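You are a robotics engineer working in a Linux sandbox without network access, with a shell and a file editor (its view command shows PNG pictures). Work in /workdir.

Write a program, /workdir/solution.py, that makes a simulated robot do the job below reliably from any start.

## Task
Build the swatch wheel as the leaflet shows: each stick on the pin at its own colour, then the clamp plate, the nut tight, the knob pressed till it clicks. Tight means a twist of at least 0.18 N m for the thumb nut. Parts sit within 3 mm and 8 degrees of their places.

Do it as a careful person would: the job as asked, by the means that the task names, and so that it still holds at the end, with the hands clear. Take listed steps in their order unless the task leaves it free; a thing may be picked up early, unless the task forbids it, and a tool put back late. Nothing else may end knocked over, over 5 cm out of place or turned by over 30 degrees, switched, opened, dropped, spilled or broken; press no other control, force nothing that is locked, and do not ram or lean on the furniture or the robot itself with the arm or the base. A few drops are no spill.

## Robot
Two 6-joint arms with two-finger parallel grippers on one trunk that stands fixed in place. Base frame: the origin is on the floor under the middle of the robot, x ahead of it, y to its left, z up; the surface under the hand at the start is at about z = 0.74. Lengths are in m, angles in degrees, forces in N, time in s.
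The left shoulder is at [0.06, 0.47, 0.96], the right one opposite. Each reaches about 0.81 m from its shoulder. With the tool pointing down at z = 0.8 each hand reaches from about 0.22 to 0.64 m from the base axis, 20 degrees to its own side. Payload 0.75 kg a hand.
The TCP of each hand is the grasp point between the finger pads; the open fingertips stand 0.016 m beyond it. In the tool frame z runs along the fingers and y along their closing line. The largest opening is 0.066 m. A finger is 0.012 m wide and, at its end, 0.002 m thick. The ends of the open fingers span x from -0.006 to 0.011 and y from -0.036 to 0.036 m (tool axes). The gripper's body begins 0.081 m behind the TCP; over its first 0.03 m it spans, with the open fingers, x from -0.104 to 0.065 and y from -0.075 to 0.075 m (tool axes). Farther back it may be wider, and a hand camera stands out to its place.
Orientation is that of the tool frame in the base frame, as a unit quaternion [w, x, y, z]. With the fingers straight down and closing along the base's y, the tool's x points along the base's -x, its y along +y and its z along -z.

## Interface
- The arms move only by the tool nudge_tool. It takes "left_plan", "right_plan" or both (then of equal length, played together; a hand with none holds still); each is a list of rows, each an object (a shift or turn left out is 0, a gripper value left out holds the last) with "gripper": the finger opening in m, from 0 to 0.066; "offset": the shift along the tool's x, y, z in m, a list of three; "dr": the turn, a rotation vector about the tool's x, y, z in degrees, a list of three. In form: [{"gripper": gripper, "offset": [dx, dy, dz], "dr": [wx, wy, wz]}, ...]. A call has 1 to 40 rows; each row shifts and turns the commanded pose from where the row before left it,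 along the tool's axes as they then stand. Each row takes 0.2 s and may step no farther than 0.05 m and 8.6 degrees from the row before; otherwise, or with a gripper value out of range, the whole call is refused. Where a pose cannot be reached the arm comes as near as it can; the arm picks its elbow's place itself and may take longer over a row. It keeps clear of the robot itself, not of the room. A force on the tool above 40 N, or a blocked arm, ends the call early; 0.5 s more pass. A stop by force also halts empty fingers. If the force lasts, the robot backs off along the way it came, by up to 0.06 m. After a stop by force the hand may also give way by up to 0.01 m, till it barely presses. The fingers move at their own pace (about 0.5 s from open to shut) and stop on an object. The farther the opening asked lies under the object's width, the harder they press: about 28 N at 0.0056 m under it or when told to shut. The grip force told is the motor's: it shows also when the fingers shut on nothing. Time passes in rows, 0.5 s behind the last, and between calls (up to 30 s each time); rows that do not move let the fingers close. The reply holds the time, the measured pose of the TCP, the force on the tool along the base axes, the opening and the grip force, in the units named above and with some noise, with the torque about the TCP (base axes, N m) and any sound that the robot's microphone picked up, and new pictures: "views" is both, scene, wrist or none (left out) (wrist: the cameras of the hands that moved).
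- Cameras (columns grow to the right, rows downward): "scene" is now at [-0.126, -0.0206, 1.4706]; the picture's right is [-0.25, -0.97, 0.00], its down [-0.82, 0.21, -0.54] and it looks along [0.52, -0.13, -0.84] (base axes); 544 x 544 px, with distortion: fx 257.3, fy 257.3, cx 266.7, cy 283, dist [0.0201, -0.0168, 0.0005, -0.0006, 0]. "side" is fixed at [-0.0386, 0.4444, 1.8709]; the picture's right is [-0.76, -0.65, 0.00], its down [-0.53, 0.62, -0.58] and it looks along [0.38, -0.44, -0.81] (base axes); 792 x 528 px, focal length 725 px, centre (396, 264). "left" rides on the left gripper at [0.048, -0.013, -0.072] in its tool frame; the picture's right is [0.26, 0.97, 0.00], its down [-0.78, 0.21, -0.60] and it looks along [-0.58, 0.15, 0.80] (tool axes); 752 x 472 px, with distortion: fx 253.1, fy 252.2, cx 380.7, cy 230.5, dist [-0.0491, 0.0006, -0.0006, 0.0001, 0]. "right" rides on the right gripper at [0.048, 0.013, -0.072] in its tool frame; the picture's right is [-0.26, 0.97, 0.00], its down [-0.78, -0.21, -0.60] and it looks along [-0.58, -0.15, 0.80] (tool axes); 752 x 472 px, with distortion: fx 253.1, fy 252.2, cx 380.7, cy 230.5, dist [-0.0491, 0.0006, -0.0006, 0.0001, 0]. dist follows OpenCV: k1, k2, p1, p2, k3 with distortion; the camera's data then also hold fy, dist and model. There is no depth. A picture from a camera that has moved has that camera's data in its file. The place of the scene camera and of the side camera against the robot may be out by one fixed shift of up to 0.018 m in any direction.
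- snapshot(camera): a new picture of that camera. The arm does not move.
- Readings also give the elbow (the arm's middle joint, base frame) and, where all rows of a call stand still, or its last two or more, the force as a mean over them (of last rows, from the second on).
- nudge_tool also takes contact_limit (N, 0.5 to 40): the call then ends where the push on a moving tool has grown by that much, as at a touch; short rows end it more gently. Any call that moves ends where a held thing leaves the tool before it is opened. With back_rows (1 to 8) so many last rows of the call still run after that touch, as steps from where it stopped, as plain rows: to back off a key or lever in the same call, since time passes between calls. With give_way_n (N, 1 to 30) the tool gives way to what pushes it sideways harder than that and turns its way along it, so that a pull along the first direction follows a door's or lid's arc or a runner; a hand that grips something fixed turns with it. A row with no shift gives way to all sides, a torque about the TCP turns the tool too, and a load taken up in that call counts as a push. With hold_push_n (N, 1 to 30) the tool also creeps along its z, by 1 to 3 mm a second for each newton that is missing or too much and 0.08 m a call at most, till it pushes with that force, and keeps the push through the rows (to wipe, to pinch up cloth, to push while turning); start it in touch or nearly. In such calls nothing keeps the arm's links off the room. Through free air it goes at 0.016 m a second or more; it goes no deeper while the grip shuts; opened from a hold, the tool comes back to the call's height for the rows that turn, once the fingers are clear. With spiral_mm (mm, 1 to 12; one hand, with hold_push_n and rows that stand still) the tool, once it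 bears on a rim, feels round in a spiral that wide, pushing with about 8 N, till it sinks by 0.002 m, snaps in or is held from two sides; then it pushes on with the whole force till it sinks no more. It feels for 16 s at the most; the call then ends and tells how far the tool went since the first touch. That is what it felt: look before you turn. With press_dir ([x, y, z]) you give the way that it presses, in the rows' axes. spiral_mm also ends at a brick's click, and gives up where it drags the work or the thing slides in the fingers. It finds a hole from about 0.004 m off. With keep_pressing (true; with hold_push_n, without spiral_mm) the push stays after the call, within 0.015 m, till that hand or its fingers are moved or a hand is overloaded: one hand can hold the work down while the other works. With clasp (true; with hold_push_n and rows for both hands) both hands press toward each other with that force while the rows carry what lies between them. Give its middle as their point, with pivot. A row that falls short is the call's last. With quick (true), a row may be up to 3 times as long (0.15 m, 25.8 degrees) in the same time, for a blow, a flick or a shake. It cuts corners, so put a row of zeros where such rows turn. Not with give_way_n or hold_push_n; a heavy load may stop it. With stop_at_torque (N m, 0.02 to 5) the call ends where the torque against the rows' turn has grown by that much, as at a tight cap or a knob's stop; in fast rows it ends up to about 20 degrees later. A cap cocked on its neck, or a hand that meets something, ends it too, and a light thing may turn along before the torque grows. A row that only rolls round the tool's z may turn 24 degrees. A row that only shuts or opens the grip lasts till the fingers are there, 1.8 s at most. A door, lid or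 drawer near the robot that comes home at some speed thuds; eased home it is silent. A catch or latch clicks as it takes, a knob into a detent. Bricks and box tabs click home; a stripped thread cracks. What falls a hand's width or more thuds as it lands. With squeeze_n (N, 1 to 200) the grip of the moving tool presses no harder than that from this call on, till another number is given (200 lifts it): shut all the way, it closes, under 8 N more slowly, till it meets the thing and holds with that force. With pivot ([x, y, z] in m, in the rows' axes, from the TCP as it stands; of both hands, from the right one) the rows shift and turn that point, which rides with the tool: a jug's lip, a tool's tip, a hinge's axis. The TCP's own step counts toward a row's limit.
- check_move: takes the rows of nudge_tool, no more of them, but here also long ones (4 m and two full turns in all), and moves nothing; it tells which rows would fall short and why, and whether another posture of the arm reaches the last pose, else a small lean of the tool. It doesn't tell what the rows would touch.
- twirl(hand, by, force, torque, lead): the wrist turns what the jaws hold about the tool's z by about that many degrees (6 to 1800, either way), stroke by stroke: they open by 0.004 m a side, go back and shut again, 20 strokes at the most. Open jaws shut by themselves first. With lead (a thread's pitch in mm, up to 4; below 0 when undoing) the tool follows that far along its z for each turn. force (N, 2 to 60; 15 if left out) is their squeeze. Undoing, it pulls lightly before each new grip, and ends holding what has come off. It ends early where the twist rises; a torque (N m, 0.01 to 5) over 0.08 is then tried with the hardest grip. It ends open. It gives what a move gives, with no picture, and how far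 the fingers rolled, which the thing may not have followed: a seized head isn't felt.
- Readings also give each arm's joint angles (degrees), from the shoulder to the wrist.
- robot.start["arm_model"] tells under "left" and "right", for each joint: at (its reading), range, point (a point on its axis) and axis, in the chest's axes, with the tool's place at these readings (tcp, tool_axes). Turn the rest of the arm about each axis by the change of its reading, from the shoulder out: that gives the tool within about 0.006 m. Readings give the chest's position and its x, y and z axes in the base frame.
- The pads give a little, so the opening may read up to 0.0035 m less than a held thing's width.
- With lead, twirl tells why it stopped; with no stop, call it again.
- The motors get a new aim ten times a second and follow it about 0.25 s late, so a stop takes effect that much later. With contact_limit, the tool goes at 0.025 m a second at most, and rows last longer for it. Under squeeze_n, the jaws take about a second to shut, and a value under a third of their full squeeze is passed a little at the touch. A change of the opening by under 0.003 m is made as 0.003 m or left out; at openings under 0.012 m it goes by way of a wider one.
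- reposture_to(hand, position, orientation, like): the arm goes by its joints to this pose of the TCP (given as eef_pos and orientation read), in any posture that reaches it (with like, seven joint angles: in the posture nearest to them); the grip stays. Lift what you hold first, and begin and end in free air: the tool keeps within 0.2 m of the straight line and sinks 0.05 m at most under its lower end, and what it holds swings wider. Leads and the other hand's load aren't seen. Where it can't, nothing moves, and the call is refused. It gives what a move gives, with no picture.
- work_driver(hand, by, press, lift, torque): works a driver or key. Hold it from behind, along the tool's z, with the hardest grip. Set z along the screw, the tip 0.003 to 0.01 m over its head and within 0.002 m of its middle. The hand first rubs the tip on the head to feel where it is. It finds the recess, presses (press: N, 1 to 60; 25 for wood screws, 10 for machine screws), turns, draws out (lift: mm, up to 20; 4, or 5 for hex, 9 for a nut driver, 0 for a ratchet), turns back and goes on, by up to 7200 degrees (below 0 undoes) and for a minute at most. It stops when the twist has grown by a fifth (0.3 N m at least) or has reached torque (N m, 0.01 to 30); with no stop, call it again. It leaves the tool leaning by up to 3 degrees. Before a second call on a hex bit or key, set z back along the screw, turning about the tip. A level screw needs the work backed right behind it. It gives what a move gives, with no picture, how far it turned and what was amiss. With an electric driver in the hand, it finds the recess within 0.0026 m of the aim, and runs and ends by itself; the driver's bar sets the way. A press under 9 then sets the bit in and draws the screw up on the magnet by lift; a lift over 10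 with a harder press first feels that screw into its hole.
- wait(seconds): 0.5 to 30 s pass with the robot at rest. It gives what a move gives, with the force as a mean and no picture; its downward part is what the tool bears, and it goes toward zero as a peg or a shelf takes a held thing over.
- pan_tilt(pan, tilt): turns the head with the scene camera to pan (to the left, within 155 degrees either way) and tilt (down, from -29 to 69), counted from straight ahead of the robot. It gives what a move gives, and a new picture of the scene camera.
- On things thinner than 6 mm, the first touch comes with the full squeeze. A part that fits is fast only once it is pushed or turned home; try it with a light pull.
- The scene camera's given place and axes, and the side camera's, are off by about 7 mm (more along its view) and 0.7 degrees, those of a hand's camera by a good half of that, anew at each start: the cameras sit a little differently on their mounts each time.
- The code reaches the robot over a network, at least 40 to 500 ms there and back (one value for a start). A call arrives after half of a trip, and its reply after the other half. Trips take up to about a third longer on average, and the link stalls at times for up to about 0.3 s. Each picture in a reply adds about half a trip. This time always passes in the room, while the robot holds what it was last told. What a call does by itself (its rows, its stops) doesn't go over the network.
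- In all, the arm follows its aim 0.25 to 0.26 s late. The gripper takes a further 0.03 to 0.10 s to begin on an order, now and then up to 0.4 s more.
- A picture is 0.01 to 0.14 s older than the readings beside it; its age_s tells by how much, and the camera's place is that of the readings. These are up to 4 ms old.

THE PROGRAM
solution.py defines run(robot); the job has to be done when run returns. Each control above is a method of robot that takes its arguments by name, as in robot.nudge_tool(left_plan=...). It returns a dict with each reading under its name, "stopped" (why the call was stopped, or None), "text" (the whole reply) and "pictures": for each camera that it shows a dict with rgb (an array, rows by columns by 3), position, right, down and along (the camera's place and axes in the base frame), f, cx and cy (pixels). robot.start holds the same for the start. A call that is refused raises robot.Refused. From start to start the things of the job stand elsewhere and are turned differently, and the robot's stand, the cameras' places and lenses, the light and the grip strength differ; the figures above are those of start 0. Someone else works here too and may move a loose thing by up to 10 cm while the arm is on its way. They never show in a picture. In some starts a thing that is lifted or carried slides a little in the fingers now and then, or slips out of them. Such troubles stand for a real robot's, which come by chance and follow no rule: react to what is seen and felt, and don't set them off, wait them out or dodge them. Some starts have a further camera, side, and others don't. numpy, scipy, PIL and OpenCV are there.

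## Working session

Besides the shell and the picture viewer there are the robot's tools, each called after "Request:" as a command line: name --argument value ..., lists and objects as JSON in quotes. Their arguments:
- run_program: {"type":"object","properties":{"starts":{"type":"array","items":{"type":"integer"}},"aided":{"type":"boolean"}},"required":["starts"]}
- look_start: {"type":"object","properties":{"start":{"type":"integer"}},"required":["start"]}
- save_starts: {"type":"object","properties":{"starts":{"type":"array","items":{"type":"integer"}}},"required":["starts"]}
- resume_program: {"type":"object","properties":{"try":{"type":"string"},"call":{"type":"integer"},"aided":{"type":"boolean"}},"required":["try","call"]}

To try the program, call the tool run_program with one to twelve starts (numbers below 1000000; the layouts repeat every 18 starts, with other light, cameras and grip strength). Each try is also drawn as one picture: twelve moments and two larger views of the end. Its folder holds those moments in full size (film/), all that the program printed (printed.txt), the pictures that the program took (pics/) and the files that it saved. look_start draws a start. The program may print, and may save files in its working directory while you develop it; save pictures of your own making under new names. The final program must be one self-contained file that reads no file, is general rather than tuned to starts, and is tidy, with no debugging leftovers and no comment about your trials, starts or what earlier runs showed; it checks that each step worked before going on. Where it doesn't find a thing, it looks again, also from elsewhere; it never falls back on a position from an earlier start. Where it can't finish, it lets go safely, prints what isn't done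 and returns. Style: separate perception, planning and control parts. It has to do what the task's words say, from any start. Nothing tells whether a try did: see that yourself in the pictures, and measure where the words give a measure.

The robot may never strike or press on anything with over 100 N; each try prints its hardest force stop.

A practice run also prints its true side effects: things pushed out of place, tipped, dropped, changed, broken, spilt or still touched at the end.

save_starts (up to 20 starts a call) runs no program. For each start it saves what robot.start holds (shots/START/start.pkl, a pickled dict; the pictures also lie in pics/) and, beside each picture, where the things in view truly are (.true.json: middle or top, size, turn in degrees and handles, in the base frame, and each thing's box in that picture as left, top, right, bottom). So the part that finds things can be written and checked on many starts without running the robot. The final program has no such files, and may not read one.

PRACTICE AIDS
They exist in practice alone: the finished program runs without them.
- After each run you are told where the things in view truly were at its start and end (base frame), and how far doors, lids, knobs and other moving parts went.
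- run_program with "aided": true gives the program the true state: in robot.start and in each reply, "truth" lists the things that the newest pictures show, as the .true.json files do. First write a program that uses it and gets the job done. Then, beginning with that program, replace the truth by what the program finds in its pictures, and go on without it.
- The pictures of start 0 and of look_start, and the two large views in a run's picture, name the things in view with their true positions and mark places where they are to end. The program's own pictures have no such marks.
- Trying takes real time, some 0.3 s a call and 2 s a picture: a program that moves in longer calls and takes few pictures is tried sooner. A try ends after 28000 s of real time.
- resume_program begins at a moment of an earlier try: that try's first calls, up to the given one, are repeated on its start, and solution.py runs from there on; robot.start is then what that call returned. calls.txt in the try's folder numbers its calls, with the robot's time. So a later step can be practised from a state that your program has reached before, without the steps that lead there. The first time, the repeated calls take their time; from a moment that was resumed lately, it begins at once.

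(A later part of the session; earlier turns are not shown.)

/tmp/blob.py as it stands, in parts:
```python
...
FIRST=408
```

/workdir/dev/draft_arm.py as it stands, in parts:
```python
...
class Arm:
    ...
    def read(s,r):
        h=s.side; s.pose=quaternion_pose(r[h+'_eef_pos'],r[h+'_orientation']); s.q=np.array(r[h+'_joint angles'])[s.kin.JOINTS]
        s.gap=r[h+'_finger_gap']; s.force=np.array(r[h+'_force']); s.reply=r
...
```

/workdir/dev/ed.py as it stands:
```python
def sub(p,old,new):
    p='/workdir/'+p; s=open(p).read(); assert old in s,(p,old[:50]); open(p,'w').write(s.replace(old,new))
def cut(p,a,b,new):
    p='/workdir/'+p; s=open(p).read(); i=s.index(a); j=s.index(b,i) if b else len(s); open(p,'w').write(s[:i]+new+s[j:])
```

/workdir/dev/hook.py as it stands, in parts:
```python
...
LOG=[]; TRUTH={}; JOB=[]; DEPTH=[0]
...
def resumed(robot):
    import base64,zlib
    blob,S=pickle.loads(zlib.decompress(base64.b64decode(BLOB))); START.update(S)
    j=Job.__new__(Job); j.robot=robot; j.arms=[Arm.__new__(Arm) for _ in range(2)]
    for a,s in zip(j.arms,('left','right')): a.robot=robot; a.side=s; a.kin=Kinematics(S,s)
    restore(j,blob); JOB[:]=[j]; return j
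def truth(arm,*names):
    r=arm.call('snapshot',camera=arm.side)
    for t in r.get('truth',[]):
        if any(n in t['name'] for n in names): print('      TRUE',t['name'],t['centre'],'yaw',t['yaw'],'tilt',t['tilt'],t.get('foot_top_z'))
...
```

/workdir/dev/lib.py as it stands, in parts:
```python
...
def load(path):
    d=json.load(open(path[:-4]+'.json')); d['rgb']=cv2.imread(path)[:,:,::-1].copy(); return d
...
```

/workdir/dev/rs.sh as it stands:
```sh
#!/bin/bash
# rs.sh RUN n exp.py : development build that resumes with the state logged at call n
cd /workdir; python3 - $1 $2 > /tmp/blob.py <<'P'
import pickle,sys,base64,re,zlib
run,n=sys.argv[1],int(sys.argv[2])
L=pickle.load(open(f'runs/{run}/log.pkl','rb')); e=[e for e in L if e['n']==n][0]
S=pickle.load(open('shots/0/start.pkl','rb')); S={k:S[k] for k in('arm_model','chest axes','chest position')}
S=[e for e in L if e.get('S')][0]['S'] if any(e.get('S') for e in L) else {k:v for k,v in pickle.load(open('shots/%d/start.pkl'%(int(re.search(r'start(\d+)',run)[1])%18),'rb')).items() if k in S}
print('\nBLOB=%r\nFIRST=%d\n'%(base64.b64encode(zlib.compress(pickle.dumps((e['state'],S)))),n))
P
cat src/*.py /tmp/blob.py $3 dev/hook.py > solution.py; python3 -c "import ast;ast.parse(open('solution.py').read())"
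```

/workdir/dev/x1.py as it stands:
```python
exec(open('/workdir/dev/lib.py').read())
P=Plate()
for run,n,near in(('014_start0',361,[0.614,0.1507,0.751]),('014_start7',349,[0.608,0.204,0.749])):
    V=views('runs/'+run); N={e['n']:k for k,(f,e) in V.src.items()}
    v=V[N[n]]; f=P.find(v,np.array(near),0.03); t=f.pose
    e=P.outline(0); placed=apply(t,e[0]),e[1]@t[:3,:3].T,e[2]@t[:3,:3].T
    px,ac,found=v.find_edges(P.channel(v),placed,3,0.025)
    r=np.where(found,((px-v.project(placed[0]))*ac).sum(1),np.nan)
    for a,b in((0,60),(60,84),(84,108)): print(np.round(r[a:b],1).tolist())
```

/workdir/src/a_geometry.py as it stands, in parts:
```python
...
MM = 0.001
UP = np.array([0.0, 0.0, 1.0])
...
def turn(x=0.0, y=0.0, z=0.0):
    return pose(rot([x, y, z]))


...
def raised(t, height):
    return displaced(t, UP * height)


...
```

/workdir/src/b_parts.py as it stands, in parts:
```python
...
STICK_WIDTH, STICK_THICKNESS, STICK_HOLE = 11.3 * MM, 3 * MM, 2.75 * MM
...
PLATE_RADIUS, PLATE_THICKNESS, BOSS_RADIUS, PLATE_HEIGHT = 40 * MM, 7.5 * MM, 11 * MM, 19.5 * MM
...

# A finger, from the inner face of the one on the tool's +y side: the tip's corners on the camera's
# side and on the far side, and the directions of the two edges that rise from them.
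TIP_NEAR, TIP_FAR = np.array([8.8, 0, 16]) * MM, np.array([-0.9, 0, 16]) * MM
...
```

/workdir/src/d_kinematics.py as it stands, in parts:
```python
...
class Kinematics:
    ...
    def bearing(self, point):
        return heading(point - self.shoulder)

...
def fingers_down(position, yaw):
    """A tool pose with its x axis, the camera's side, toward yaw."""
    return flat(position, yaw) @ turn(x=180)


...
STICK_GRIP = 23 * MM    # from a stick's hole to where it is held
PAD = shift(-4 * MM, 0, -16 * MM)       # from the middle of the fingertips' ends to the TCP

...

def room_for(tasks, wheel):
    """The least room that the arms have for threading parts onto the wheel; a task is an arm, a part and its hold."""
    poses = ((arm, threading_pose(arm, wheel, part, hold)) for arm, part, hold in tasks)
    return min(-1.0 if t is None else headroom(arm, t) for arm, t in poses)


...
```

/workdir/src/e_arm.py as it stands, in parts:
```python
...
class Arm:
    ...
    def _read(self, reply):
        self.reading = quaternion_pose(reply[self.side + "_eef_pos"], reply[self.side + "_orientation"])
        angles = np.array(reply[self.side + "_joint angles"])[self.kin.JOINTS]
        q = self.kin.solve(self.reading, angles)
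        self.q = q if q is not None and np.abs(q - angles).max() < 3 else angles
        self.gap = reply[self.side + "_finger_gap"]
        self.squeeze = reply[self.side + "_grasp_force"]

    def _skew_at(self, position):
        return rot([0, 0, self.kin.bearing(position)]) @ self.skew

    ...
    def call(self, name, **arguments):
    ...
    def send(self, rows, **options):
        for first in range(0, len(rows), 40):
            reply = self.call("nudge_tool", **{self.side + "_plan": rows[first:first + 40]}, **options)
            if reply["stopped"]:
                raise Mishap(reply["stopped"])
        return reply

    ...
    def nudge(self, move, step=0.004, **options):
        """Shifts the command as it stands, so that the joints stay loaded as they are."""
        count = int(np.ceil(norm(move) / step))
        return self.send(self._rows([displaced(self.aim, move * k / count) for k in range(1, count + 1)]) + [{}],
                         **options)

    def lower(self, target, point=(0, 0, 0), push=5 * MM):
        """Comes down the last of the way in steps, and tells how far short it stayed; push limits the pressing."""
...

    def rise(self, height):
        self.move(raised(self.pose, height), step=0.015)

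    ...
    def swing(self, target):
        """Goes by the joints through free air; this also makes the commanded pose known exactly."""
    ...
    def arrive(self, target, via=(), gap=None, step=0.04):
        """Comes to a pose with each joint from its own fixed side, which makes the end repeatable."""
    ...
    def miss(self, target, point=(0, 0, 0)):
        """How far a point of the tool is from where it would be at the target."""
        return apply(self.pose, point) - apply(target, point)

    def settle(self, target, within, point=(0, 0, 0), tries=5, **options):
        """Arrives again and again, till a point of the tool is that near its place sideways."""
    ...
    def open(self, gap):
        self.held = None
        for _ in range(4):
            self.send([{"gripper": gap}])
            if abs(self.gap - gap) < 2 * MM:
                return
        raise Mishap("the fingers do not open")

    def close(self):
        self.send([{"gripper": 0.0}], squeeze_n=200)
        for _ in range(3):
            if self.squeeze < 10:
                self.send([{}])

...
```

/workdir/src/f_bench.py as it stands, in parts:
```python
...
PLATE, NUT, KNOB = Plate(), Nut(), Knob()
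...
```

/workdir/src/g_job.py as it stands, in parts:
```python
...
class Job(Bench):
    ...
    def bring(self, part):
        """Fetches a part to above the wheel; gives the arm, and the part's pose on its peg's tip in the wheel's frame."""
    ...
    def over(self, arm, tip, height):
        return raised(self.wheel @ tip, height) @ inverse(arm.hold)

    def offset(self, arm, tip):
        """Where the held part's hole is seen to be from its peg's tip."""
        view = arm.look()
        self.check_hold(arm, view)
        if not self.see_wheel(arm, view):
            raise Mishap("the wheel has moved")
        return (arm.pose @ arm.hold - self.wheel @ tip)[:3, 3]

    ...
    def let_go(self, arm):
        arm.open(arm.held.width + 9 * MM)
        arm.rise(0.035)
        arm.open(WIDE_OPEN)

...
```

Request:
resume_program --try "014_start7" --call 408 --aided true

```text
start 7: the program ran to its end; ended at 713 s after 11 calls; force stops 0; side effects: wheel nut is still touched; picture: runs/015_start7/film.png
truly, at the start (base frame, m): swatch wheel base middle [0.57, -0.005, 0.784], turned 98.0 degrees; swatch stick middle [0.492, -0.319, 0.759], turned 179.0 degrees; swatch stick middle [0.508, 0.241, 0.759], turned -176.0 degrees; swatch stick middle [0.493, -0.249, 0.759], turned 179.0 degrees; swatch stick middle [0.513, 0.171, 0.759], turned -176.0 degrees; swatch stick middle [0.491, -0.389, 0.759], turned 179.0 degrees; swatch stick middle [0.505, 0.276, 0.759], turned -176.0 degrees; swatch stick middle [0.493, -0.284, 0.759], turned 179.0 degrees; swatch stick middle [0.516, 0.137, 0.759], turned -176.0 degrees; swatch stick middle [0.492, -0.354, 0.759], turned 179.0 degrees; swatch stick middle [0.51, 0.206, 0.759], turned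 -176.0 degrees; clamp plate middle [0.615, 0.214, 0.756], turned -86.0 degrees; thumb nut middle [0.621, -0.269, 0.752], turned 138.0 degrees; gem knob middle [0.587, -0.477, 0.752], turned 93.0 degrees; left swatch board middle [0.56, 0.21, 0.748], turned -86.0 degrees; right swatch board middle [0.542, -0.32, 0.748], turned -91.0 degrees
truly, at the end (base frame, m): swatch wheel base middle [0.305, 0.004, 0.784], turned 133.0 degrees; swatch stick middle [0.254, -0.042, 0.786], turned -138.0 degrees; swatch stick middle [0.236, -0.003, 0.786], turned -173.0 degrees; swatch stick middle [0.245, 0.039, 0.786], turned 151.0 degrees; swatch stick middle [0.277, 0.067, 0.786], turned 115.0 degrees; swatch stick middle [0.319, 0.073, 0.786], turned 79.0 degrees; swatch stick middle [0.356, 0.051, 0.786], turned 43.0 degrees; swatch stick middle [0.375, 0.012, 0.786], turned 7.0 degrees; swatch stick middle [0.366, -0.03, 0.786], turned -29.0 degrees; swatch stick middle [0.334, -0.059, 0.786], turned -66.0 degrees; swatch stick middle [0.292, -0.063, 0.786], turned -102.0 degrees; clamp plate middle [0.306, 0.004, 0.797], turned -130.0 degrees; thumb nut middle [0.305, 0.004, 0.818], turned 28.0 degrees; gem knob middle [0.587, -0.477, 0.752], turned 93.0 degrees; left swatch board middle [0.56, 0.21, 0.748], turned -86.0 degrees; right swatch board middle [0.542, -0.32, 0.748], turned -91.0 degrees
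 0.1 824.1] e [0. 0. 0. 0. 0. 0.] q [ 63  46  64  -1  72 175] F [-1.3, -2.9, 0.0] g 28.1 13 fingers rolled: 153.0 strokes: 5 stopped: the arm has no room for the strokes
clock: 689.1
left_eef_pos: [0.3514, 0.46, 0.9001]
left_orientation: [0.021, 0.0, 1.0, -0.018]
left_force: [7.4, -1.7, -1.0]
left_ft_torque: [0.02, 0.29, 0.0]
left_finger_gap: 0.0656
left_grasp_force: 0.0
left_joint angles: [0.5, -5.2, 0.0, 128.5, 2.6, 54.4, -1.1]
left_elbow: [0.0922, 0.47, 1.2639]
right_eef_pos: [0.3075, 0.0001, 0.8241]
right_orientation: [0.015, 0.832, 0.555, -0.013]
right_force: [-1.3, -2.9, 0.0]
right_ft_torque: [0.13, -0.22, 0.06]
right_finger_gap: 0.0281
right_grasp_force: 12.8
right_joint angles: [62.5, 45.8, 0.0, 64.2, -0.8, 72.1, 175.3]
right_elbow: [0.1779, -0.242, 1.126]
chest position: [-0.0001, 0.0002, 0.9599]
chest axes: [[1.0, 0.0, 0.0], [0.0, 1.0, 0.0], [0.0, 0.0, 1.0]]
head pan, tilt: [-4.4, 51.6]
fingers rolled: 153.0
strokes: 5
stopped: the arm has no room for the strokes
  [417] picture
      TRUE swatch wheel base [0.305, 0.004, 0.784] yaw 133.0 tilt 0 [0.74, 0.829]
      TRUE clamp plate [0.306, 0.004, 0.797] yaw -130.0 tilt 0 [0.787, 0.806]
      TRUE thumb nut [0.305, 0.004, 0.818] yaw 28.0 tilt 0 [0.812, 0.824]
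  [418 713] r twirl [307.4  -0.2 824.1] e [0. 0. 0. 0. 0. 0.] q [ 62  46  64   0  72 175] F [-2.1, -2.2, -0.6] g 28.1 16 fingers rolled: 3.0 strokes: 3 stopped: the arm has no room for the strokes
clock: 713.0
left_eef_pos: [0.3514, 0.46, 0.9001]
left_orientation: [0.021, 0.0, 1.0, -0.018]
left_force: [8.5, -0.8, -1.7]
left_ft_torque: [0.01, 0.3, 0.0]
left_finger_gap: 0.0656
left_grasp_force: 0.1
left_joint angles: [0.5, -5.2, 0.0, 128.5, 2.6, 54.4, -1.1]
left_elbow: [0.0922, 0.47, 1.2639]
right_eef_pos: [0.3074, -0.0002, 0.8241]
right_orientation: [0.009, 0.834, 0.551, -0.017]
right_force: [-2.1, -2.2, -0.6]
right_ft_torque: [-0.07, -0.15, 0.01]
right_finger_gap: 0.0281
right_grasp_force: 16.3
right_joint angles: [62.2, 45.8, 0.0, 64.2, 0.0, 72.2, 175.3]
right_elbow: [0.18, -0.243, 1.126]
chest position: [-0.0001, 0.0002, 0.9599]
chest axes: [[1.0, 0.0, 0.0], [0.0, 1.0, 0.0], [0.0, 0.0, 1.0]]
head pan, tilt: [-4.4, 51.6]
fingers rolled: 3.0
strokes: 3
stopped: the arm has no room for the strokes
  [419] picture
      TRUE swatch wheel base [0.305, 0.004, 0.784] yaw 133.0 tilt 0 [0.74, 0.829]
      TRUE clamp plate [0.306, 0.004, 0.797] yaw -130.0 tilt 0 [0.787, 0.806]
      TRUE thumb nut [0.305, 0.004, 0.818] yaw 28.0 tilt 0 [0.812, 0.824]
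```

```bash
cd /workdir && grep -v "^left_\|^right_\|^chest\|^head\|^clock" runs/015_start7/printed.txt | cut -c1-200 | head -40; ls runs/015_start7 runs/015_start7/film; python3 -c "
import pickle
L=pickle.load(open('runs/015_start7/log.pkl','rb'))
print([k for k in L[-2]['r']])"
```

```text
  [409] picture
    find_wheel True -> [307.9   1.1 781. ] tilt(0.0 0.0) yaw -138.0 s0.88 n169
nut [307.3   0.7 812. ] tilt(0.5 -1.5) yaw -138.0 s0.83 n45 wheel [307.9   1.1 781. ] tilt(0.0 -0.0) yaw -138.0
  [410 654] r repost [307.9  -0.4 864.6] e None q [63 42 62 -1 77  1] F [-7.3, -16.8, -0.6] g 66.0 0
  [411 656] r 7 [308.2   1.  844.3] e [ 0.1 -0.2 -0.2  0.4 -0.1  0.2] q [63 44 63 -1 74  1] F [2.6, 3.6, 3.7] g 39.9 0
  [412] picture
    find_wheel True -> [308.1   0.5 781.4] tilt(0.0 0.0) yaw -138.1 s0.83 n139
nut [307.6   0.4 812. ] tilt(0.5 -1.1) yaw -138.1 s0.81 n44
  [413 658] r 5 [308.    2.2 830.1] e [ 0.  -0.3  0.3  0.4 -0.4  0.3] q [63 45 64 -1 73  1] F [1.3, 4.4, 3.6] g 39.9 0
  [414 660] r 3 [307.7   1.7 825. ] e [ 0.  -0.3  0.   0.4 -0.2  0.1] q [63 46 64 -1 72  1] F [1.8, 1.3, 4.0] g 39.9 0
  [415] picture
      TRUE swatch wheel base [0.305, 0.004, 0.784] yaw 133.0 tilt 0 [0.74, 0.829]
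      TRUE clamp plate [0.306, 0.004, 0.797] yaw -130.0 tilt 0 [0.787, 0.806]
      TRUE thumb nut [0.305, 0.004, 0.818] yaw 179.0 tilt 0 [0.812, 0.824]
  [416 689] r twirl [307.5   0.1 824.1] e [0. 0. 0. 0. 0. 0.] q [ 63  46  64  -1  72 175] F [-1.3, -2.9, 0.0] g 28.1 13 fingers rolled: 153.0 strokes: 5 stopped: the arm has no room for the strokes
fingers rolled: 153.0
strokes: 5
stopped: the arm has no room for the strokes
  [417] picture
      TRUE swatch wheel base [0.305, 0.004, 0.784] yaw 133.0 tilt 0 [0.74, 0.829]
      TRUE clamp plate [0.306, 0.004, 0.797] yaw -130.0 tilt 0 [0.787, 0.806]
      TRUE thumb nut [0.305, 0.004, 0.818] yaw 28.0 tilt 0 [0.812, 0.824]
  [418 713] r twirl [307.4  -0.2 824.1] e [0. 0. 0. 0. 0. 0.] q [ 62  46  64   0  72 175] F [-2.1, -2.2, -0.6] g 28.1 16 fingers rolled: 3.0 strokes: 3 stopped: the arm has no room for the strokes
fingers rolled: 3.0
strokes: 3
stopped: the arm has no room for the strokes
  [419] picture
      TRUE swatch wheel base [0.305, 0.004, 0.784] yaw 133.0 tilt 0 [0.74, 0.829]
      TRUE clamp plate [0.306, 0.004, 0.797] yaw -130.0 tilt 0 [0.787, 0.806]
      TRUE thumb nut [0.305, 0.004, 0.818] yaw 28.0 tilt 0 [0.812, 0.824]
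runs/015_start7:
calls.txt
film
film.png
log.pkl
pics
printed.txt
solution.py

runs/015_start7/film:
00_0s.png
01_24s.png
02_69s.png
03_92s.png
04_117s.png
05_169s.png
06_210s.png
07_295s.png
08_369s.png
09_459s.png
10_631s.png
11_713s.png
['stopped', 'text', 'clock', 'left_eef_pos', 'left_orientation', 'left_force', 'left_ft_torque', 'left_finger_gap', 'left_grasp_force', 'left_joint angles', 'left_elbow', 'right_eef_pos', 'right_orientation', 'right_force', 'right_ft_torque', 'right_finger_gap', 'right_grasp_force', 'right_joint angles', 'right_elbow', 'chest position', 'chest axes', 'head pan, tilt', 'fingers rolled', 'strokes', 'truth']
```

```bash
cd /workdir && tail -12 runs/015_start7/calls.txt | head -9; cat > dev/e9.py <<'E'


def run(robot):
    job = resumed(robot)
    arm = job.arms[1]
    def roll(by, step=24, **kw):
        n = int(np.ceil(abs(by) / step))
        r = arm.call("nudge_tool", right_plan=[{"dr": [0, 0, by / n]}] * n + [{}] * 2, **kw)
        arm.aim = arm.aim @ turn(z=by) if not r["stopped"] else arm.aim
        print("      torque", r["right_ft_torque"], r.get("right_mean force"), [k for k in r if "mean" in k])
        return r
    roll(-150)
    for stroke in range(7):
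        arm.send([{"gripper": 0.0}], squeeze_n=15)
        stop = False
        for k in range(2):
            r = roll(150, 15, stop_at_torque=0.1)
            if r["stopped"]:
                stop = True
                break
        truth(arm, "nut")
        if stop:
            break
        arm.open(0.038)
        roll(-300)
    truth(arm, "nut", "wheel", "plate")
E
dev/rs.sh 015_start7 415 dev/e9.py
```

```text
408 651.9 s snapshot
409 652.3 s snapshot
410 653.8 s reposture_to
411 656.0 s nudge_tool
412 656.3 s snapshot
413 658.5 s nudge_tool
414 659.9 s nudge_tool
415 660.1 s snapshot
416 689.1 s twirl
```

Request:
resume_program --try "015_start7" --call 415 --aided true

```text
start 7: the program ran to its end; ended at 764 s after 44 calls; force stops 0; side effects: none; picture: runs/016_start7/film.png
truly, at the start (base frame, m): swatch wheel base middle [0.57, -0.005, 0.784], turned 98.0 degrees; swatch stick middle [0.492, -0.319, 0.759], turned 179.0 degrees; swatch stick middle [0.508, 0.241, 0.759], turned -176.0 degrees; swatch stick middle [0.493, -0.249, 0.759], turned 179.0 degrees; swatch stick middle [0.513, 0.171, 0.759], turned -176.0 degrees; swatch stick middle [0.491, -0.389, 0.759], turned 179.0 degrees; swatch stick middle [0.505, 0.276, 0.759], turned -176.0 degrees; swatch stick middle [0.493, -0.284, 0.759], turned 179.0 degrees; swatch stick middle [0.516, 0.137, 0.759], turned -176.0 degrees; swatch stick middle [0.492, -0.354, 0.759], turned 179.0 degrees; swatch stick middle [0.51, 0.206, 0.759], turned -176.0 degrees; clamp plate middle [0.615, 0.214, 0.756], turned -86.0 degrees; thumb nut middle [0.621, -0.269, 0.752], turned 138.0 degrees; gem knob middle [0.587, -0.477, 0.752], turned 93.0 degrees; left swatch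 board middle [0.56, 0.21, 0.748], turned -86.0 degrees; right swatch board middle [0.542, -0.32, 0.748], turned -91.0 degrees
truly, at the end (base frame, m): swatch wheel base middle [0.303, 0.002, 0.784], turned 126.0 degrees; swatch stick middle [0.247, -0.038, 0.786], turned -145.0 degrees; swatch stick middle [0.234, 0.002, 0.786], turned -180.0 degrees; swatch stick middle [0.248, 0.043, 0.786], turned 144.0 degrees; swatch stick middle [0.283, 0.067, 0.786], turned 108.0 degrees; swatch stick middle [0.326, 0.067, 0.786], turned 72.0 degrees; swatch stick middle [0.36, 0.042, 0.786], turned 36.0 degrees; swatch stick middle [0.373, 0.001, 0.786], turned 0.0 degrees; swatch stick middle [0.359, -0.04, 0.786], turned -36.0 degrees; swatch stick middle [0.324, -0.065, 0.786], turned -73.0 degrees; swatch stick middle [0.282, -0.064, 0.786], turned -109.0 degrees; clamp plate middle [0.304, 0.001, 0.797], turned -137.0 degrees; thumb nut middle [0.303, 0.002, 0.813], turned -63.0 degrees; gem knob middle [0.587, -0.477, 0.752], turned 93.0 degrees; left swatch board middle [0.56, 0.21, 0.748], turned -86.0 degrees; right swatch board middle [0.542, -0.32, 0.748], turned -91.0 degrees
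  0.1 -60. ] q [  63   46   65   -1   71 -149] F [2.8, 4.4, 1.1] g 37.6 0
      torque [-0.27, 0.08, 0.0] [0.73, 1.02, 0.75] ['left_mean force', 'right_mean force']
  [447 737] r 1 [306.4  -2.6 815.9] e [ 0.2 -1.  -0.4  0.2 -0.3  0.2] q [  63   47   65   -1   72 -149] F [-1.5, -2.8, 0.4] g 26.5 13
  [448 740] r 12 [307.5  -1.7 815.9] e [   0.2   -1.    -0.4    0.2    0.1 -149.3] q [63 46 65 -1 71  0] F [5.3, 4.3, 0.5] g 26.5 14
      torque [-0.24, 0.18, 0.04] [4.41, 3.81, 0.1] ['left_mean force', 'right_mean force']
  [449 744] r 12 [306.3  -2.6 815.6] e [   0.2   -1.    -0.4    0.1   -0.1 -149.4] q [ 63  47  65  -1  72 150] F [0.3, -2.4, 0.6] g 26.5 13
      torque [0.1, 0.03, 0.05] [-0.79, -3.0, 0.37] ['left_mean force', 'right_mean force']
  [450] picture
      TRUE thumb nut [0.303, 0.001, 0.813] yaw -140.0 tilt 0 [0.807, 0.819]
  [451 745] r 1 [306.1  -2.5 815.5] e [ 0.2 -1.  -0.5  0.1 -0.1  0.4] q [ 63  46  65  -1  72 151] F [-0.1, -2.1, 0.7] g 38.4 0
  [452 749] r 15 [305.5  -0.2 816.8] e [  0.1  -1.1  -0.1   0.   -0.2 -60.1] q [  63   47   64   -1   72 -149] F [-1.4, -4.2, 0.2] g 38.4 0
      torque [0.1, -0.01, -0.03] [-3.04, -6.11, -0.08] ['left_mean force', 'right_mean force']
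  [453 751] r 1 [306.9  -1.6 816.8] e [ 0.1 -1.  -0.2  0.4 -0.2 -0.1] q [  63   47   64   -2   72 -149] F [1.7, 1.9, 2.8] g 27.4 15
  [454 755] r 12 [305.8  -2.4 815.9] e [   0.1   -1.1   -0.2    0.2   -0.5 -149.5] q [63 47 64 -1 72  1] F [-3.5, -7.7, 0.5] g 26.2 15
      torque [0.17, -0.12, 0.11] [-1.43, -3.94, 0.88] ['left_mean force', 'right_mean force']
  [455 758] r 12 [305.8  -0.8 816. ] e [   0.1   -1.    -0.4    0.1    0.1 -149.4] q [ 63  47  65  -1  72 150] F [2.7, 1.5, 0.7] g 26.2 16
      torque [-0.2, 0.24, -0.02] [2.43, 1.71, -0.04] ['left_mean force', 'right_mean force']
  [456] picture
      TRUE thumb nut [0.303, 0.002, 0.813] yaw -63.0 tilt 0 [0.807, 0.819]
  [457 760] r 1 [305.6  -1.1 816. ] e [ 0.1 -1.  -0.4  0.1  0.1  0.1] q [ 63  46  65  -1  71 151] F [-1.1, -3.0, 0.0] g 38.1 0
  [458 764] r 15 [305.5  -1.  816.6] e [  0.1  -1.1  -0.1   0.   -0.3 -60.1] q [  63   47   64   -1   72 -149] F [0.3, 0.2, 1.2] g 38.1 0
      torque [-0.24, 0.08, -0.05] [0.7, 0.97, 1.03] ['left_mean force', 'right_mean force']
  [459] picture
      TRUE swatch wheel base [0.303, 0.002, 0.784] yaw 126.0 tilt 0 [0.74, 0.829]
      TRUE clamp plate [0.304, 0.001, 0.797] yaw -137.0 tilt 0 [0.787, 0.806]
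      TRUE thumb nut [0.303, 0.002, 0.813] yaw -63.0 tilt 0 [0.807, 0.819]
```

```bash
cd /workdir && sed "s/\['left_mean force', 'right_mean force'\]//; s/ e \[[^]]*\]//; s/  */ /g" runs/016_start7/printed.txt | grep -v picture | cut -c1-150 | head -64
```

```text
 [416 663] r 9 [306.4 0.3 821.4] q [ 63 46 65 -1 72 -148] F [2.9, 4.7, 2.8] g 39.9 0
 torque [-0.2, 0.15, -0.04] [2.19, 4.33, 2.6] 
 [417 665] r 1 [306.1 0.1 820.4] q [ 63 46 65 -1 71 -149] F [-5.7, -12.1, 0.9] g 26.2 13
 [418 669] r 12 [308.9 -1. 819.7] q [63 46 65 -1 71 0] F [0.8, -3.4, 0.3] g 24.7 15
 torque [-0.01, -0.05, 0.11] [0.61, -2.96, 0.21] 
 [419 672] r 12 [308. -4.4 819.2] q [ 62 46 65 -1 72 151] F [-7.1, -16.8, 0.9] g 24.7 14
 torque [0.22, -0.09, 0.06] [-6.65, -16.05, 1.84] 
 TRUE thumb nut [0.305, 0.001, 0.818] yaw -110.0 tilt 0 [0.812, 0.824]
 [421 674] r 1 [308. -4.5 819.1] q [ 62 46 65 -1 72 151] F [2.4, 5.3, 0.0] g 37.6 0
 [422 678] r 15 [305.8 -0.8 819. ] q [ 63 46 65 -1 72 -148] F [-3.2, -7.6, 0.6] g 37.6 0
 torque [0.0, 0.04, -0.03] [-2.21, -4.57, 1.68] 
 [423 680] r 1 [307.6 -2. 819.2] q [ 63 46 65 -1 72 -149] F [-6.7, -15.9, 0.3] g 26.5 12
 [424 685] r 12 [307.8 -1.8 818.7] q [63 46 65 -2 72 1] F [-5.8, -15.8, -0.9] g 26.5 13
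 torque [0.27, -0.2, 0.1] [-3.13, -11.52, 0.11] 
 [425 688] r 12 [307.9 -2. 817.8] q [ 63 46 65 -1 72 151] F [5.3, 7.8, 4.6] g 26.4 12
 torque [-0.28, 0.19, 0.04] [4.15, 4.43, 3.64] 
 TRUE thumb nut [0.305, 0.001, 0.817] yaw -48.0 tilt 0 [0.811, 0.823]
 [427 690] r 1 [307.9 -1.9 817.7] q [ 63 46 65 -1 72 151] F [3.2, 5.5, -0.3] g 38.2 0
 [428 694] r 15 [306.3 -1.3 817.4] q [ 63 46 65 -1 72 -149] F [-5.0, -7.5, 0.3] g 38.2 0
 torque [0.12, 0.03, -0.05] [-3.9, -7.79, 0.73] 
 [429 695] r 1 [307.1 -2.6 817.6] q [ 63 46 65 -1 72 -149] F [-0.2, -5.5, 0.4] g 25.8 13
 [430 700] r 12 [308.2 -2.2 817.1] q [63 46 65 -2 72 1] F [2.2, -0.8, -0.6] g 24.3 14
 torque [-0.23, 0.18, 0.04] [1.01, -3.19, -0.08] 
 [431 703] r 12 [307.9 -3.8 816.8] q [ 62 46 64 -1 72 151] F [2.0, -0.8, 0.2] g 24.3 14
 torque [-0.28, 0.13, 0.07] [1.32, -1.09, 0.44] 
 TRUE thumb nut [0.305, 0.0, 0.816] yaw 26.0 tilt 0 [0.81, 0.822]
 [433 705] r 1 [306.4 -2.5 816.8] q [ 63 46 64 -1 72 151] F [-4.1, -7.2, 0.5] g 38.2 0
 [434 708] r 15 [306.1 -0.7 816.8] q [ 63 46 64 -1 72 -149] F [-3.8, -8.3, -0.5] g 38.2 0
 torque [0.25, -0.09, -0.04] [0.26, -0.36, 0.83] 
 [435 710] r 1 [308.2 -2.2 816.7] q [ 63 46 64 -1 72 -149] F [2.2, 2.3, 2.8] g 26.4 13
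 [436 713] r 12 [307.5 -2.3 816.7] q [63 46 65 -1 72 0] F [0.0, -4.8, -0.5] g 26.4 13
 torque [0.11, 0.04, 0.03] [-0.24, -4.62, -0.09] 
 [437 716] r 12 [307.4 -2.2 816.6] q [ 63 46 65 -1 72 150] F [0.6, -2.3, 0.4] g 26.4 13
 torque [-0.26, 0.25, 0.05] [1.06, -2.33, -0.28] 
 TRUE thumb nut [0.305, 0.001, 0.815] yaw 86.0 tilt 0 [0.809, 0.821]
 [439 718] r 1 [306.2 -1.5 816.5] q [ 63 46 65 -1 72 151] F [1.3, 0.9, 0.5] g 38.4 0
 [440 722] r 15 [305.8 -0.9 816.5] q [ 63 46 65 -1 71 -149] F [-3.3, -6.1, -0.7] g 38.4 0
 torque [0.22, -0.11, -0.03] [-3.18, -6.22, -0.07] 
 [441 724] r 1 [307.4 -2.2 816.3] q [ 63 46 65 -1 72 -149] F [2.7, 1.1, 0.8] g 25.8 13
 [442 727] r 12 [307.5 -2.1 816.3] q [63 46 65 -1 72 1] F [0.8, -0.8, 0.4] g 24.5 14
 torque [-0.15, 0.16, 0.01] [1.57, -1.09, -0.07] 
 [443 730] r 12 [307.3 -2.3 816. ] q [ 63 46 65 -1 72 150] F [1.7, -0.8, 0.0] g 24.7 14
 torque [-0.2, 0.25, 0.02] [0.14, -3.88, -0.01] 
 TRUE thumb nut [0.305, 0.001, 0.814] yaw 160.0 tilt 0 [0.808, 0.82]
 [445 732] r 1 [306.1 -1.9 816. ] q [ 63 46 65 -1 72 151] F [0.2, 0.5, 0.6] g 37.6 0
 [446 736] r 15 [305.7 -1.2 816. ] q [ 63 46 65 -1 71 -149] F [2.8, 4.4, 1.1] g 37.6 0
 torque [-0.27, 0.08, 0.0] [0.73, 1.02, 0.75] 
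 [447 737] r 1 [306.4 -2.6 815.9] q [ 63 47 65 -1 72 -149] F [-1.5, -2.8, 0.4] g 26.5 13
 [448 740] r 12 [307.5 -1.7 815.9] q [63 46 65 -1 71 0] F [5.3, 4.3, 0.5] g 26.5 14
 torque [-0.24, 0.18, 0.04] [4.41, 3.81, 0.1] 
 [449 744] r 12 [306.3 -2.6 815.6] q [ 63 47 65 -1 72 150] F [0.3, -2.4, 0.6] g 26.5 13
 torque [0.1, 0.03, 0.05] [-0.79, -3.0, 0.37] 
 TRUE thumb nut [0.303, 0.001, 0.813] yaw -140.0 tilt 0 [0.807, 0.819]
 [451 745] r 1 [306.1 -2.5 815.5] q [ 63 46 65 -1 72 151] F [-0.1, -2.1, 0.7] g 38.4 0
 [452 749] r 15 [305.5 -0.2 816.8] q [ 63 47 64 -1 72 -149] F [-1.4, -4.2, 0.2] g 38.4 0
 torque [0.1, -0.01, -0.03] [-3.04, -6.11, -0.08] 
 [453 751] r 1 [306.9 -1.6 816.8] q [ 63 47 64 -2 72 -149] F [1.7, 1.9, 2.8] g 27.4 15
 [454 755] r 12 [305.8 -2.4 815.9] q [63 47 64 -1 72 1] F [-3.5, -7.7, 0.5] g 26.2 15
 torque [0.17, -0.12, 0.11] [-1.43, -3.94, 0.88] 
 [455 758] r 12 [305.8 -0.8 816. ] q [ 63 47 65 -1 72 150] F [2.7, 1.5, 0.7] g 26.2 16
 torque [-0.2, 0.24, -0.02] [2.43, 1.71, -0.04] 
 TRUE thumb nut [0.303, 0.002, 0.813] yaw -63.0 tilt 0 [0.807, 0.819]
 [457 760] r 1 [305.6 -1.1 816. ] q [ 63 46 65 -1 71 151] F [-1.1, -3.0, 0.0] g 38.1 0
 [458 764] r 15 [305.5 -1. 816.6] q [ 63 47 64 -1 72 -149] F [0.3, 0.2, 1.2] g 38.1 0
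```

```bash
cd /workdir && cat > dev/e9.py <<'E'


def run(robot):
    job = resumed(robot)
    arm = job.arms[1]
    def roll(by, step=24, **kw):
        n = int(np.ceil(abs(by) / step))
        r = arm.call("nudge_tool", right_plan=[{"dr": [0, 0, by / n]}] * n + [{}], **kw)
        print("   ROLL %.0f q5 %.2f tz %.3f gap %.1f" % (by, arm.q[5], np.dot(r["right_ft_torque"], arm.reading[:3, 2]), arm.gap * 1e3), r["stopped"])
        return np.dot(r["right_ft_torque"], arm.reading[:3, 2])
    for stroke in range(3):
        arm.close()
        hit = 0
        for k in range(20):
            t = roll(15 if not hit else 5, 8)
            if abs(t) > 0.15:
                hit += 1
                truth(arm, "nut", "wheel")
            if hit > 13: return
        truth(arm, "nut", "wheel")
        arm.open(0.038)
        roll(-149 - arm.q[5])
E
dev/rs.sh 016_start7 459 dev/e9.py
```

```text
(no output)
```

Request:
resume_program --try "016_start7" --call 459 --aided true

```text
start 7: the program ran to its end; ended at 824 s after 65 calls; force stops 0; side effects: wheel nut is still touched; picture: runs/017_start7/film.png
truly, at the start (base frame, m): swatch wheel base middle [0.57, -0.005, 0.784], turned 98.0 degrees; swatch stick middle [0.492, -0.319, 0.759], turned 179.0 degrees; swatch stick middle [0.508, 0.241, 0.759], turned -176.0 degrees; swatch stick middle [0.493, -0.249, 0.759], turned 179.0 degrees; swatch stick middle [0.513, 0.171, 0.759], turned -176.0 degrees; swatch stick middle [0.491, -0.389, 0.759], turned 179.0 degrees; swatch stick middle [0.505, 0.276, 0.759], turned -176.0 degrees; swatch stick middle [0.493, -0.284, 0.759], turned 179.0 degrees; swatch stick middle [0.516, 0.137, 0.759], turned -176.0 degrees; swatch stick middle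 [0.492, -0.354, 0.759], turned 179.0 degrees; swatch stick middle [0.51, 0.206, 0.759], turned -176.0 degrees; clamp plate middle [0.615, 0.214, 0.756], turned -86.0 degrees; thumb nut middle [0.621, -0.269, 0.752], turned 138.0 degrees; gem knob middle [0.587, -0.477, 0.752], turned 93.0 degrees; left swatch board middle [0.56, 0.21, 0.748], turned -86.0 degrees; right swatch board middle [0.542, -0.32, 0.748], turned -91.0 degrees
truly, at the end (base frame, m): swatch wheel base middle [0.3, 0.005, 0.784], turned 103.0 degrees; swatch stick middle [0.233, -0.01, 0.786], turned -167.0 degrees; swatch stick middle [0.236, 0.032, 0.786], turned 157.0 degrees; swatch stick middle [0.265, 0.064, 0.786], turned 121.0 degrees; swatch stick middle [0.306, 0.074, 0.786], turned 85.0 degrees; swatch stick middle [0.346, 0.057, 0.786], turned 49.0 degrees; swatch stick middle [0.367, 0.02, 0.786], turned 13.0 degrees; swatch stick middle [0.364, -0.023, 0.786], turned -23.0 degrees; swatch stick middle [0.335, -0.055, 0.786], turned -59.0 degrees; swatch stick middle [0.294, -0.064, 0.786], turned -96.0 degrees; swatch stick middle [0.255, -0.047, 0.786], turned -132.0 degrees; clamp plate middle [0.3, 0.005, 0.797], turned -158.0 degrees; thumb nut middle [0.3, 0.005, 0.812], turned 98.0 degrees; gem knob middle [0.587, -0.477, 0.752], turned 93.0 degrees; left swatch board middle [0.56, 0.21, 0.748], turned -86.0 degrees; right swatch board middle [0.542, -0.32, 0.748], turned -91.0 degrees
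 26.5 33
   ROLL 5 q5 -100.75 tz -0.469 gap 26.5 None
  [511] picture
      TRUE swatch wheel base [0.302, 0.002, 0.784] yaw 106.0 tilt 0 [0.74, 0.829]
      TRUE thumb nut [0.302, 0.002, 0.812] yaw 105.0 tilt 0 [0.806, 0.818]
  [512 815] r 2 [306.4  -1.2 816. ] e [  0.1  -1.1  -0.2   0.4  -0.1 -53.4] q [ 63  47  64  -2  72 -96] F [0.3, -1.6, 1.1] g 26.9 33
   ROLL 5 q5 -95.55 tz -0.435 gap 26.9 None
  [513] picture
      TRUE swatch wheel base [0.302, 0.002, 0.784] yaw 106.0 tilt 0 [0.74, 0.829]
      TRUE thumb nut [0.302, 0.002, 0.812] yaw 103.0 tilt 0 [0.806, 0.818]
  [514 816] r 2 [307.   -1.8 816.1] e [  0.2  -1.1  -0.2   0.4  -0.2 -58.9] q [ 63  47  64  -2  72 -90] F [0.8, 1.0, 0.8] g 27.0 33
   ROLL 5 q5 -90.01 tz -0.376 gap 27.0 None
  [515] picture
      TRUE swatch wheel base [0.302, 0.003, 0.784] yaw 106.0 tilt 0 [0.74, 0.829]
      TRUE thumb nut [0.302, 0.003, 0.812] yaw 102.0 tilt 0 [0.806, 0.818]
  [516 818] r 2 [308.3  -2.4 815.8] e [  0.3  -1.1  -0.2   0.5  -0.2 -64.3] q [ 63  47  64  -2  72 -85] F [3.7, 0.3, 4.1] g 26.9 32
   ROLL 5 q5 -84.64 tz -0.250 gap 26.9 None
  [517] picture
      TRUE swatch wheel base [0.302, 0.003, 0.784] yaw 106.0 tilt 0 [0.74, 0.829]
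      TRUE thumb nut [0.302, 0.003, 0.812] yaw 101.0 tilt 0 [0.806, 0.818]
  [518 820] r 2 [308.3  -3.5 815.9] e [  0.3  -1.   -0.4   0.6  -0.2 -69.8] q [ 63  47  65  -2  72 -79] F [2.1, -3.5, 1.1] g 26.0 33
   ROLL 5 q5 -79.10 tz -0.043 gap 26.0 None
  [519 821] r 2 [308.8  -4.4 815.7] e [  0.4  -1.1  -0.4   0.5  -0.4 -74.6] q [ 62  47  65  -2  72 -74] F [1.4, -0.3, 5.2] g 25.3 33
   ROLL 5 q5 -74.38 tz -0.213 gap 25.3 None
  [520] picture
      TRUE swatch wheel base [0.301, 0.003, 0.784] yaw 105.0 tilt 0 [0.74, 0.829]
      TRUE thumb nut [0.301, 0.003, 0.812] yaw 100.0 tilt 0 [0.806, 0.818]
  [521 822] r 2 [308.6  -5.1 815.9] e [  0.4  -1.   -0.4   0.5  -0.6 -79.2] q [ 62  46  65  -2  72 -70] F [-3.9, -12.1, 3.4] g 24.8 33
   ROLL 5 q5 -69.77 tz -0.212 gap 24.8 None
  [522] picture
      TRUE swatch wheel base [0.301, 0.004, 0.784] yaw 104.0 tilt 0 [0.74, 0.829]
      TRUE thumb nut [0.301, 0.004, 0.812] yaw 100.0 tilt 0 [0.806, 0.818]
  [523 824] r 2 [308.1  -5.2 815.9] e [  0.4  -1.1  -0.3   0.4  -0.8 -84.1] q [ 62  47  64  -2  72 -65] F [-2.0, -8.7, 3.7] g 24.8 33
   ROLL 5 q5 -64.83 tz -0.367 gap 24.8 None
  [524] picture
      TRUE swatch wheel base [0.3, 0.005, 0.785] yaw 103.0 tilt 0 [0.74, 0.829]
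      TRUE thumb nut [0.3, 0.005, 0.812] yaw 98.0 tilt 0 [0.806, 0.818]
```

```bash
cd /workdir && grep "ROLL\|TRUE\|crack\|sound" runs/017_start7/printed.txt | sed 's/ tilt.*//; s/  */ /g; s/TRUE//; s/swatch wheel base/W/; s/thumb nut/N/; s/None//' | tr '\n' ';' | sed 's/; ROLL/\nR/g' | cut -c1-150
```

```text
 ROLL 15 q5 -134.83 tz -0.023 gap 27.5 
R 15 q5 -119.32 tz -0.029 gap 27.5 
R 15 q5 -104.87 tz -0.088 gap 27.5 
R 15 q5 -89.52 tz -0.086 gap 27.5 
R 15 q5 -74.63 tz -0.038 gap 27.5 
R 15 q5 -59.52 tz -0.039 gap 27.5 
R 15 q5 -44.81 tz -0.066 gap 27.5 
R 15 q5 -29.93 tz -0.176 gap 27.5 ;  W [0.303, 0.002, 0.784] yaw 126.0;  N [0.303, 0.002, 0.812] yaw 178.0
R 5 q5 -25.23 tz -0.175 gap 27.5 ;  W [0.303, 0.002, 0.784] yaw 126.0;  N [0.303, 0.002, 0.812] yaw 173.0
R 5 q5 -19.86 tz -0.155 gap 27.5 ;  W [0.303, 0.002, 0.784] yaw 126.0;  N [0.303, 0.002, 0.812] yaw 168.0
R 5 q5 -15.16 tz -0.245 gap 27.5 ;  W [0.303, 0.002, 0.784] yaw 126.0;  N [0.303, 0.002, 0.812] yaw 163.0
R 5 q5 -10.36 tz -0.208 gap 27.5 ;  W [0.303, 0.002, 0.784] yaw 126.0;  N [0.303, 0.002, 0.812] yaw 158.0
R 5 q5 -5.41 tz -0.221 gap 27.5 ;  W [0.303, 0.002, 0.784] yaw 125.0;  N [0.303, 0.002, 0.812] yaw 153.0
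R 5 q5 -0.86 tz -0.265 gap 27.5 ;  W [0.303, 0.002, 0.784] yaw 125.0;  N [0.303, 0.002, 0.812] yaw 149.0
R 5 q5 4.25 tz -0.377 gap 27.5 ;  W [0.303, 0.002, 0.784] yaw 125.0;  N [0.303, 0.002, 0.812] yaw 144.0
R 5 q5 9.30 tz -0.346 gap 27.5 ;  W [0.303, 0.002, 0.784] yaw 125.0;  N [0.303, 0.002, 0.812] yaw 142.0
R 5 q5 14.64 tz -0.296 gap 27.5 ;  W [0.303, 0.002, 0.784] yaw 125.0;  N [0.303, 0.002, 0.812] yaw 141.0
R 5 q5 19.64 tz -0.235 gap 27.5 ;  W [0.303, 0.002, 0.784] yaw 125.0;  N [0.303, 0.002, 0.812] yaw 141.0
R 5 q5 25.29 tz -0.044 gap 26.9 
R 5 q5 30.57 tz 0.017 gap 26.2 ;  W [0.303, 0.002, 0.784] yaw 125.0;  N [0.303, 0.002, 0.812] yaw 140.0
R -179 q5 -148.34 tz 0.035 gap 38.2 
R 15 q5 -135.44 tz -0.314 gap 25.8 ;  W [0.303, 0.002, 0.784] yaw 124.0;  N [0.303, 0.002, 0.812] yaw 133.0
R 5 q5 -130.27 tz -0.343 gap 25.8 ;  W [0.302, 0.001, 0.784] yaw 121.0;  N [0.302, 0.001, 0.812] yaw 129.0
R 5 q5 -124.86 tz -0.271 gap 25.8 ;  W [0.302, 0.002, 0.784] yaw 117.0;  N [0.302, 0.002, 0.812] yaw 124.0
R 5 q5 -120.28 tz -0.349 gap 26.0 ;  W [0.302, 0.002, 0.784] yaw 115.0;  N [0.302, 0.002, 0.812] yaw 119.0
R 5 q5 -114.99 tz -0.290 gap 26.0 ;  W [0.302, 0.002, 0.784] yaw 112.0;  N [0.302, 0.002, 0.812] yaw 115.0
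R 5 q5 -110.14 tz -0.319 gap 26.0 ;  W [0.302, 0.002, 0.784] yaw 108.0;  N [0.302, 0.002, 0.812] yaw 110.0
R 5 q5 -105.38 tz -0.483 gap 26.2 ;  W [0.302, 0.002, 0.784] yaw 106.0;  N [0.302, 0.002, 0.812] yaw 106.0
R 5 q5 -100.75 tz -0.469 gap 26.5 ;  W [0.302, 0.002, 0.784] yaw 106.0;  N [0.302, 0.002, 0.812] yaw 105.0
R 5 q5 -95.55 tz -0.435 gap 26.9 ;  W [0.302, 0.002, 0.784] yaw 106.0;  N [0.302, 0.002, 0.812] yaw 103.0
R 5 q5 -90.01 tz -0.376 gap 27.0 ;  W [0.302, 0.003, 0.784] yaw 106.0;  N [0.302, 0.003, 0.812] yaw 102.0
R 5 q5 -84.64 tz -0.250 gap 26.9 ;  W [0.302, 0.003, 0.784] yaw 106.0;  N [0.302, 0.003, 0.812] yaw 101.0
R 5 q5 -79.10 tz -0.043 gap 26.0 
R 5 q5 -74.38 tz -0.213 gap 25.3 ;  W [0.301, 0.003, 0.784] yaw 105.0;  N [0.301, 0.003, 0.812] yaw 100.0
R 5 q5 -69.77 tz -0.212 gap 24.8 ;  W [0.301, 0.004, 0.784] yaw 104.0;  N [0.301, 0.004, 0.812] yaw 100.0
R 5 q5 -64.83 tz -0.367 gap 24.8 ;  W [0.3, 0.005, 0.785] yaw 103.0;  N [0.3, 0.005, 0.812] yaw 98.0;
```

```bash
cd /workdir && python3 - <<'E'
exec(open('dev/ed.py').read())
sub('src/b_parts.py','''
# A finger, from''','''
# The heights of their undersides over the hub; the nut's thread takes at NUT_START.
PLATE_SEAT = STICK_THICKNESS
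NUT_START, NUT_SEAT = 29 * MM, PLATE_SEAT + PLATE_HEIGHT
KNOB_SEAT = 36 * MM
PITCH = 1 * MM
TIGHT = 0.18            # N m

# A finger, from''')
sub('src/d_kinematics.py','''def room_for(tasks''','''def turning_grip(arm, wheel, height):
    """Straight down about the nut at a height, with the wrist wound back for a stroke."""
    place = wheel[:3, 3] + UP * (height + 0.015)
    return fingers_down(place, arm.kin.bearing(place) + 180 + STROKE / 2)


def room_for(tasks''')
sub('src/d_kinematics.py','''PAD = shift''','''STROKE = 300            # how far the wrist turns the nut with one grip
PAD = shift''')
sub('src/e_arm.py','''        self.squeeze = reply[self.side + "_grasp_force"]
''','''        self.squeeze = reply[self.side + "_grasp_force"]
        self.push = -np.dot(reply[self.side + "_force"], self.reading[:3, 2])
        self.twist = -np.dot(reply[self.side + "_ft_torque"], self.reading[:3, 2])
''')
sub('src/e_arm.py','''    def rise(self''','''    def roll(self, angle, step=24, **options):
        """Turns the wrist alone, clockwise as seen from above; tells whether it went all the way."""
        count = int(np.ceil(abs(angle) / step))
        self.aim = self.aim @ turn(z=angle)
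        rows = [{"dr": [0, 0, angle / count]}] * count + [{}]
        return not self.call("nudge_tool", **{self.side + "_plan": rows}, **options)["stopped"]

    def rise(self''')
E
cat > dev/e9.py <<'E'


def run(robot):
    job = resumed(robot)
    arm = job.arms[1]
    arm.aim = arm.aim @ turn(z=0)
    arm.open(0.04)
    arm.call("reposture_to", hand="right", position=(arm.reading[:3, 3] + [0, 0, 0.06]).tolist(), orientation=LOG[-1]['r']['right_orientation'])
    arm.swing(raised(arm.pose, 0.005))
    job.fitted.append(NUT.name)
    job.wheel_known = False
    arm, tip = job.bring(KNOB)
    print("KNOB OVER", FIRST + len(LOG))
    clear = 3.5 * MM
    arm.arrive(job.over(arm, tip, clear), via=[job.over(arm, tip, 0.03)])
    job.offset(arm, tip)
    hole = arm.hold[:3, 3]
    arm.settle(job.over(arm, tip, clear), 0.7 * MM, hole)
    job.offset(arm, tip)
    arm.lower(job.over(arm, tip, -6 * MM), hole)
    job.offset(arm, tip)
    truth(arm, "knob", "nut")
    for k in range(8):
        r = arm.nudge(-UP * 3 * MM)
        print("   push %.1f" % arm.push, arm.miss(job.over(arm, tip, 0), hole) * 1e3)
        truth(arm, "knob")
        if "click" in r["text"] or arm.push > 32: break
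    job.offset(arm, tip)
    job.let_go(arm)
    truth(arm, "knob", "nut", "wheel")
E
dev/rs.sh 017_start7 491 dev/e9.py; grep -n "^  \[4[89][0-9]" runs/017_start7/printed.txt | cut -c1-130 | sed -n 6,16p
```

```text
58:  [485] picture
61:  [486 791] r 2 [305.8  -1.4 816.1] e [   0.1   -1.    -0.4    0.    -0.  -163.6] q [63 46 65 -1 72 15] F [2.0, 0.8, 0.3] g 27.
63:  [487] picture
66:  [488 792] r 2 [305.8  -1.4 816.1] e [   0.2   -1.    -0.4   -0.1   -0.1 -168.6] q [63 46 65 -1 72 20] F [2.9, 3.5, 1.3] g 27.
68:  [489] picture
71:  [490 794] r 2 [305.8  -1.3 816.1] e [   0.2   -1.1   -0.3   -0.1   -0.2 -174.2] q [63 47 64 -1 72 25] F [0.7, 0.2, 1.6] g 26.
73:  [491 795] r 2 [305.7  -1.3 816.1] e [   0.1   -1.    -0.3    0.    -0.1 -179.5] q [63 46 65 -1 72 31] F [-0.4, -1.3, 1.1] g 2
75:  [492] picture
78:  [493 796] r 1 [305.7  -1.3 816.1] e [   0.2   -1.    -0.3   -0.1   -0.1 -179.4] q [63 46 65 -1 72 30] F [1.9, 2.9, -0.1] g 38
79:  [494 799] r 9 [306.1  -0.2 816.2] e [ 0.1 -1.  -0.3  0.1  0.2 -0.6] q [  63   46   65   -1   71 -148] F [3.3, 5.9, 1.9] g 38.
81:  [495 800] r 1 [306.5  -0.7 816.2] e [ 0.1 -1.1 -0.2  0.2  0.  -0.6] q [  63   47   64   -1   72 -148] F [1.1, 3.0, -0.3] g 25
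```

```bash
cd /workdir && for r in 013_start0 013_start7 014_start0 014_start7 015_start7 016_start7 017_start7; do echo $r $(stat -c '%y' runs/$r/solution.py runs/$r/printed.txt runs/$r/film.png | cut -c12-19) $(ls runs/$r/pics | wc -l); done; stat -c '%y %n' dev/e9.py dev/rs.sh dev/x1.py | cut -c12-19,36-
```

```text
013_start0 06:04:41 06:20:08 00:00:00 174
013_start7 06:04:43 06:24:59 00:00:00 210
014_start0 06:36:06 06:55:39 00:00:00 168
014_start7 06:36:07 06:59:02 00:00:00 188
015_start7 07:17:44 07:40:37 00:00:00 12
016_start7 07:43:42 07:51:52 00:00:00 18
017_start7 07:53:29 08:06:47 00:00:00 54
08:09:41 dev/e9.py
07:12:12 dev/rs.sh
07:16:30 dev/x1.py
```

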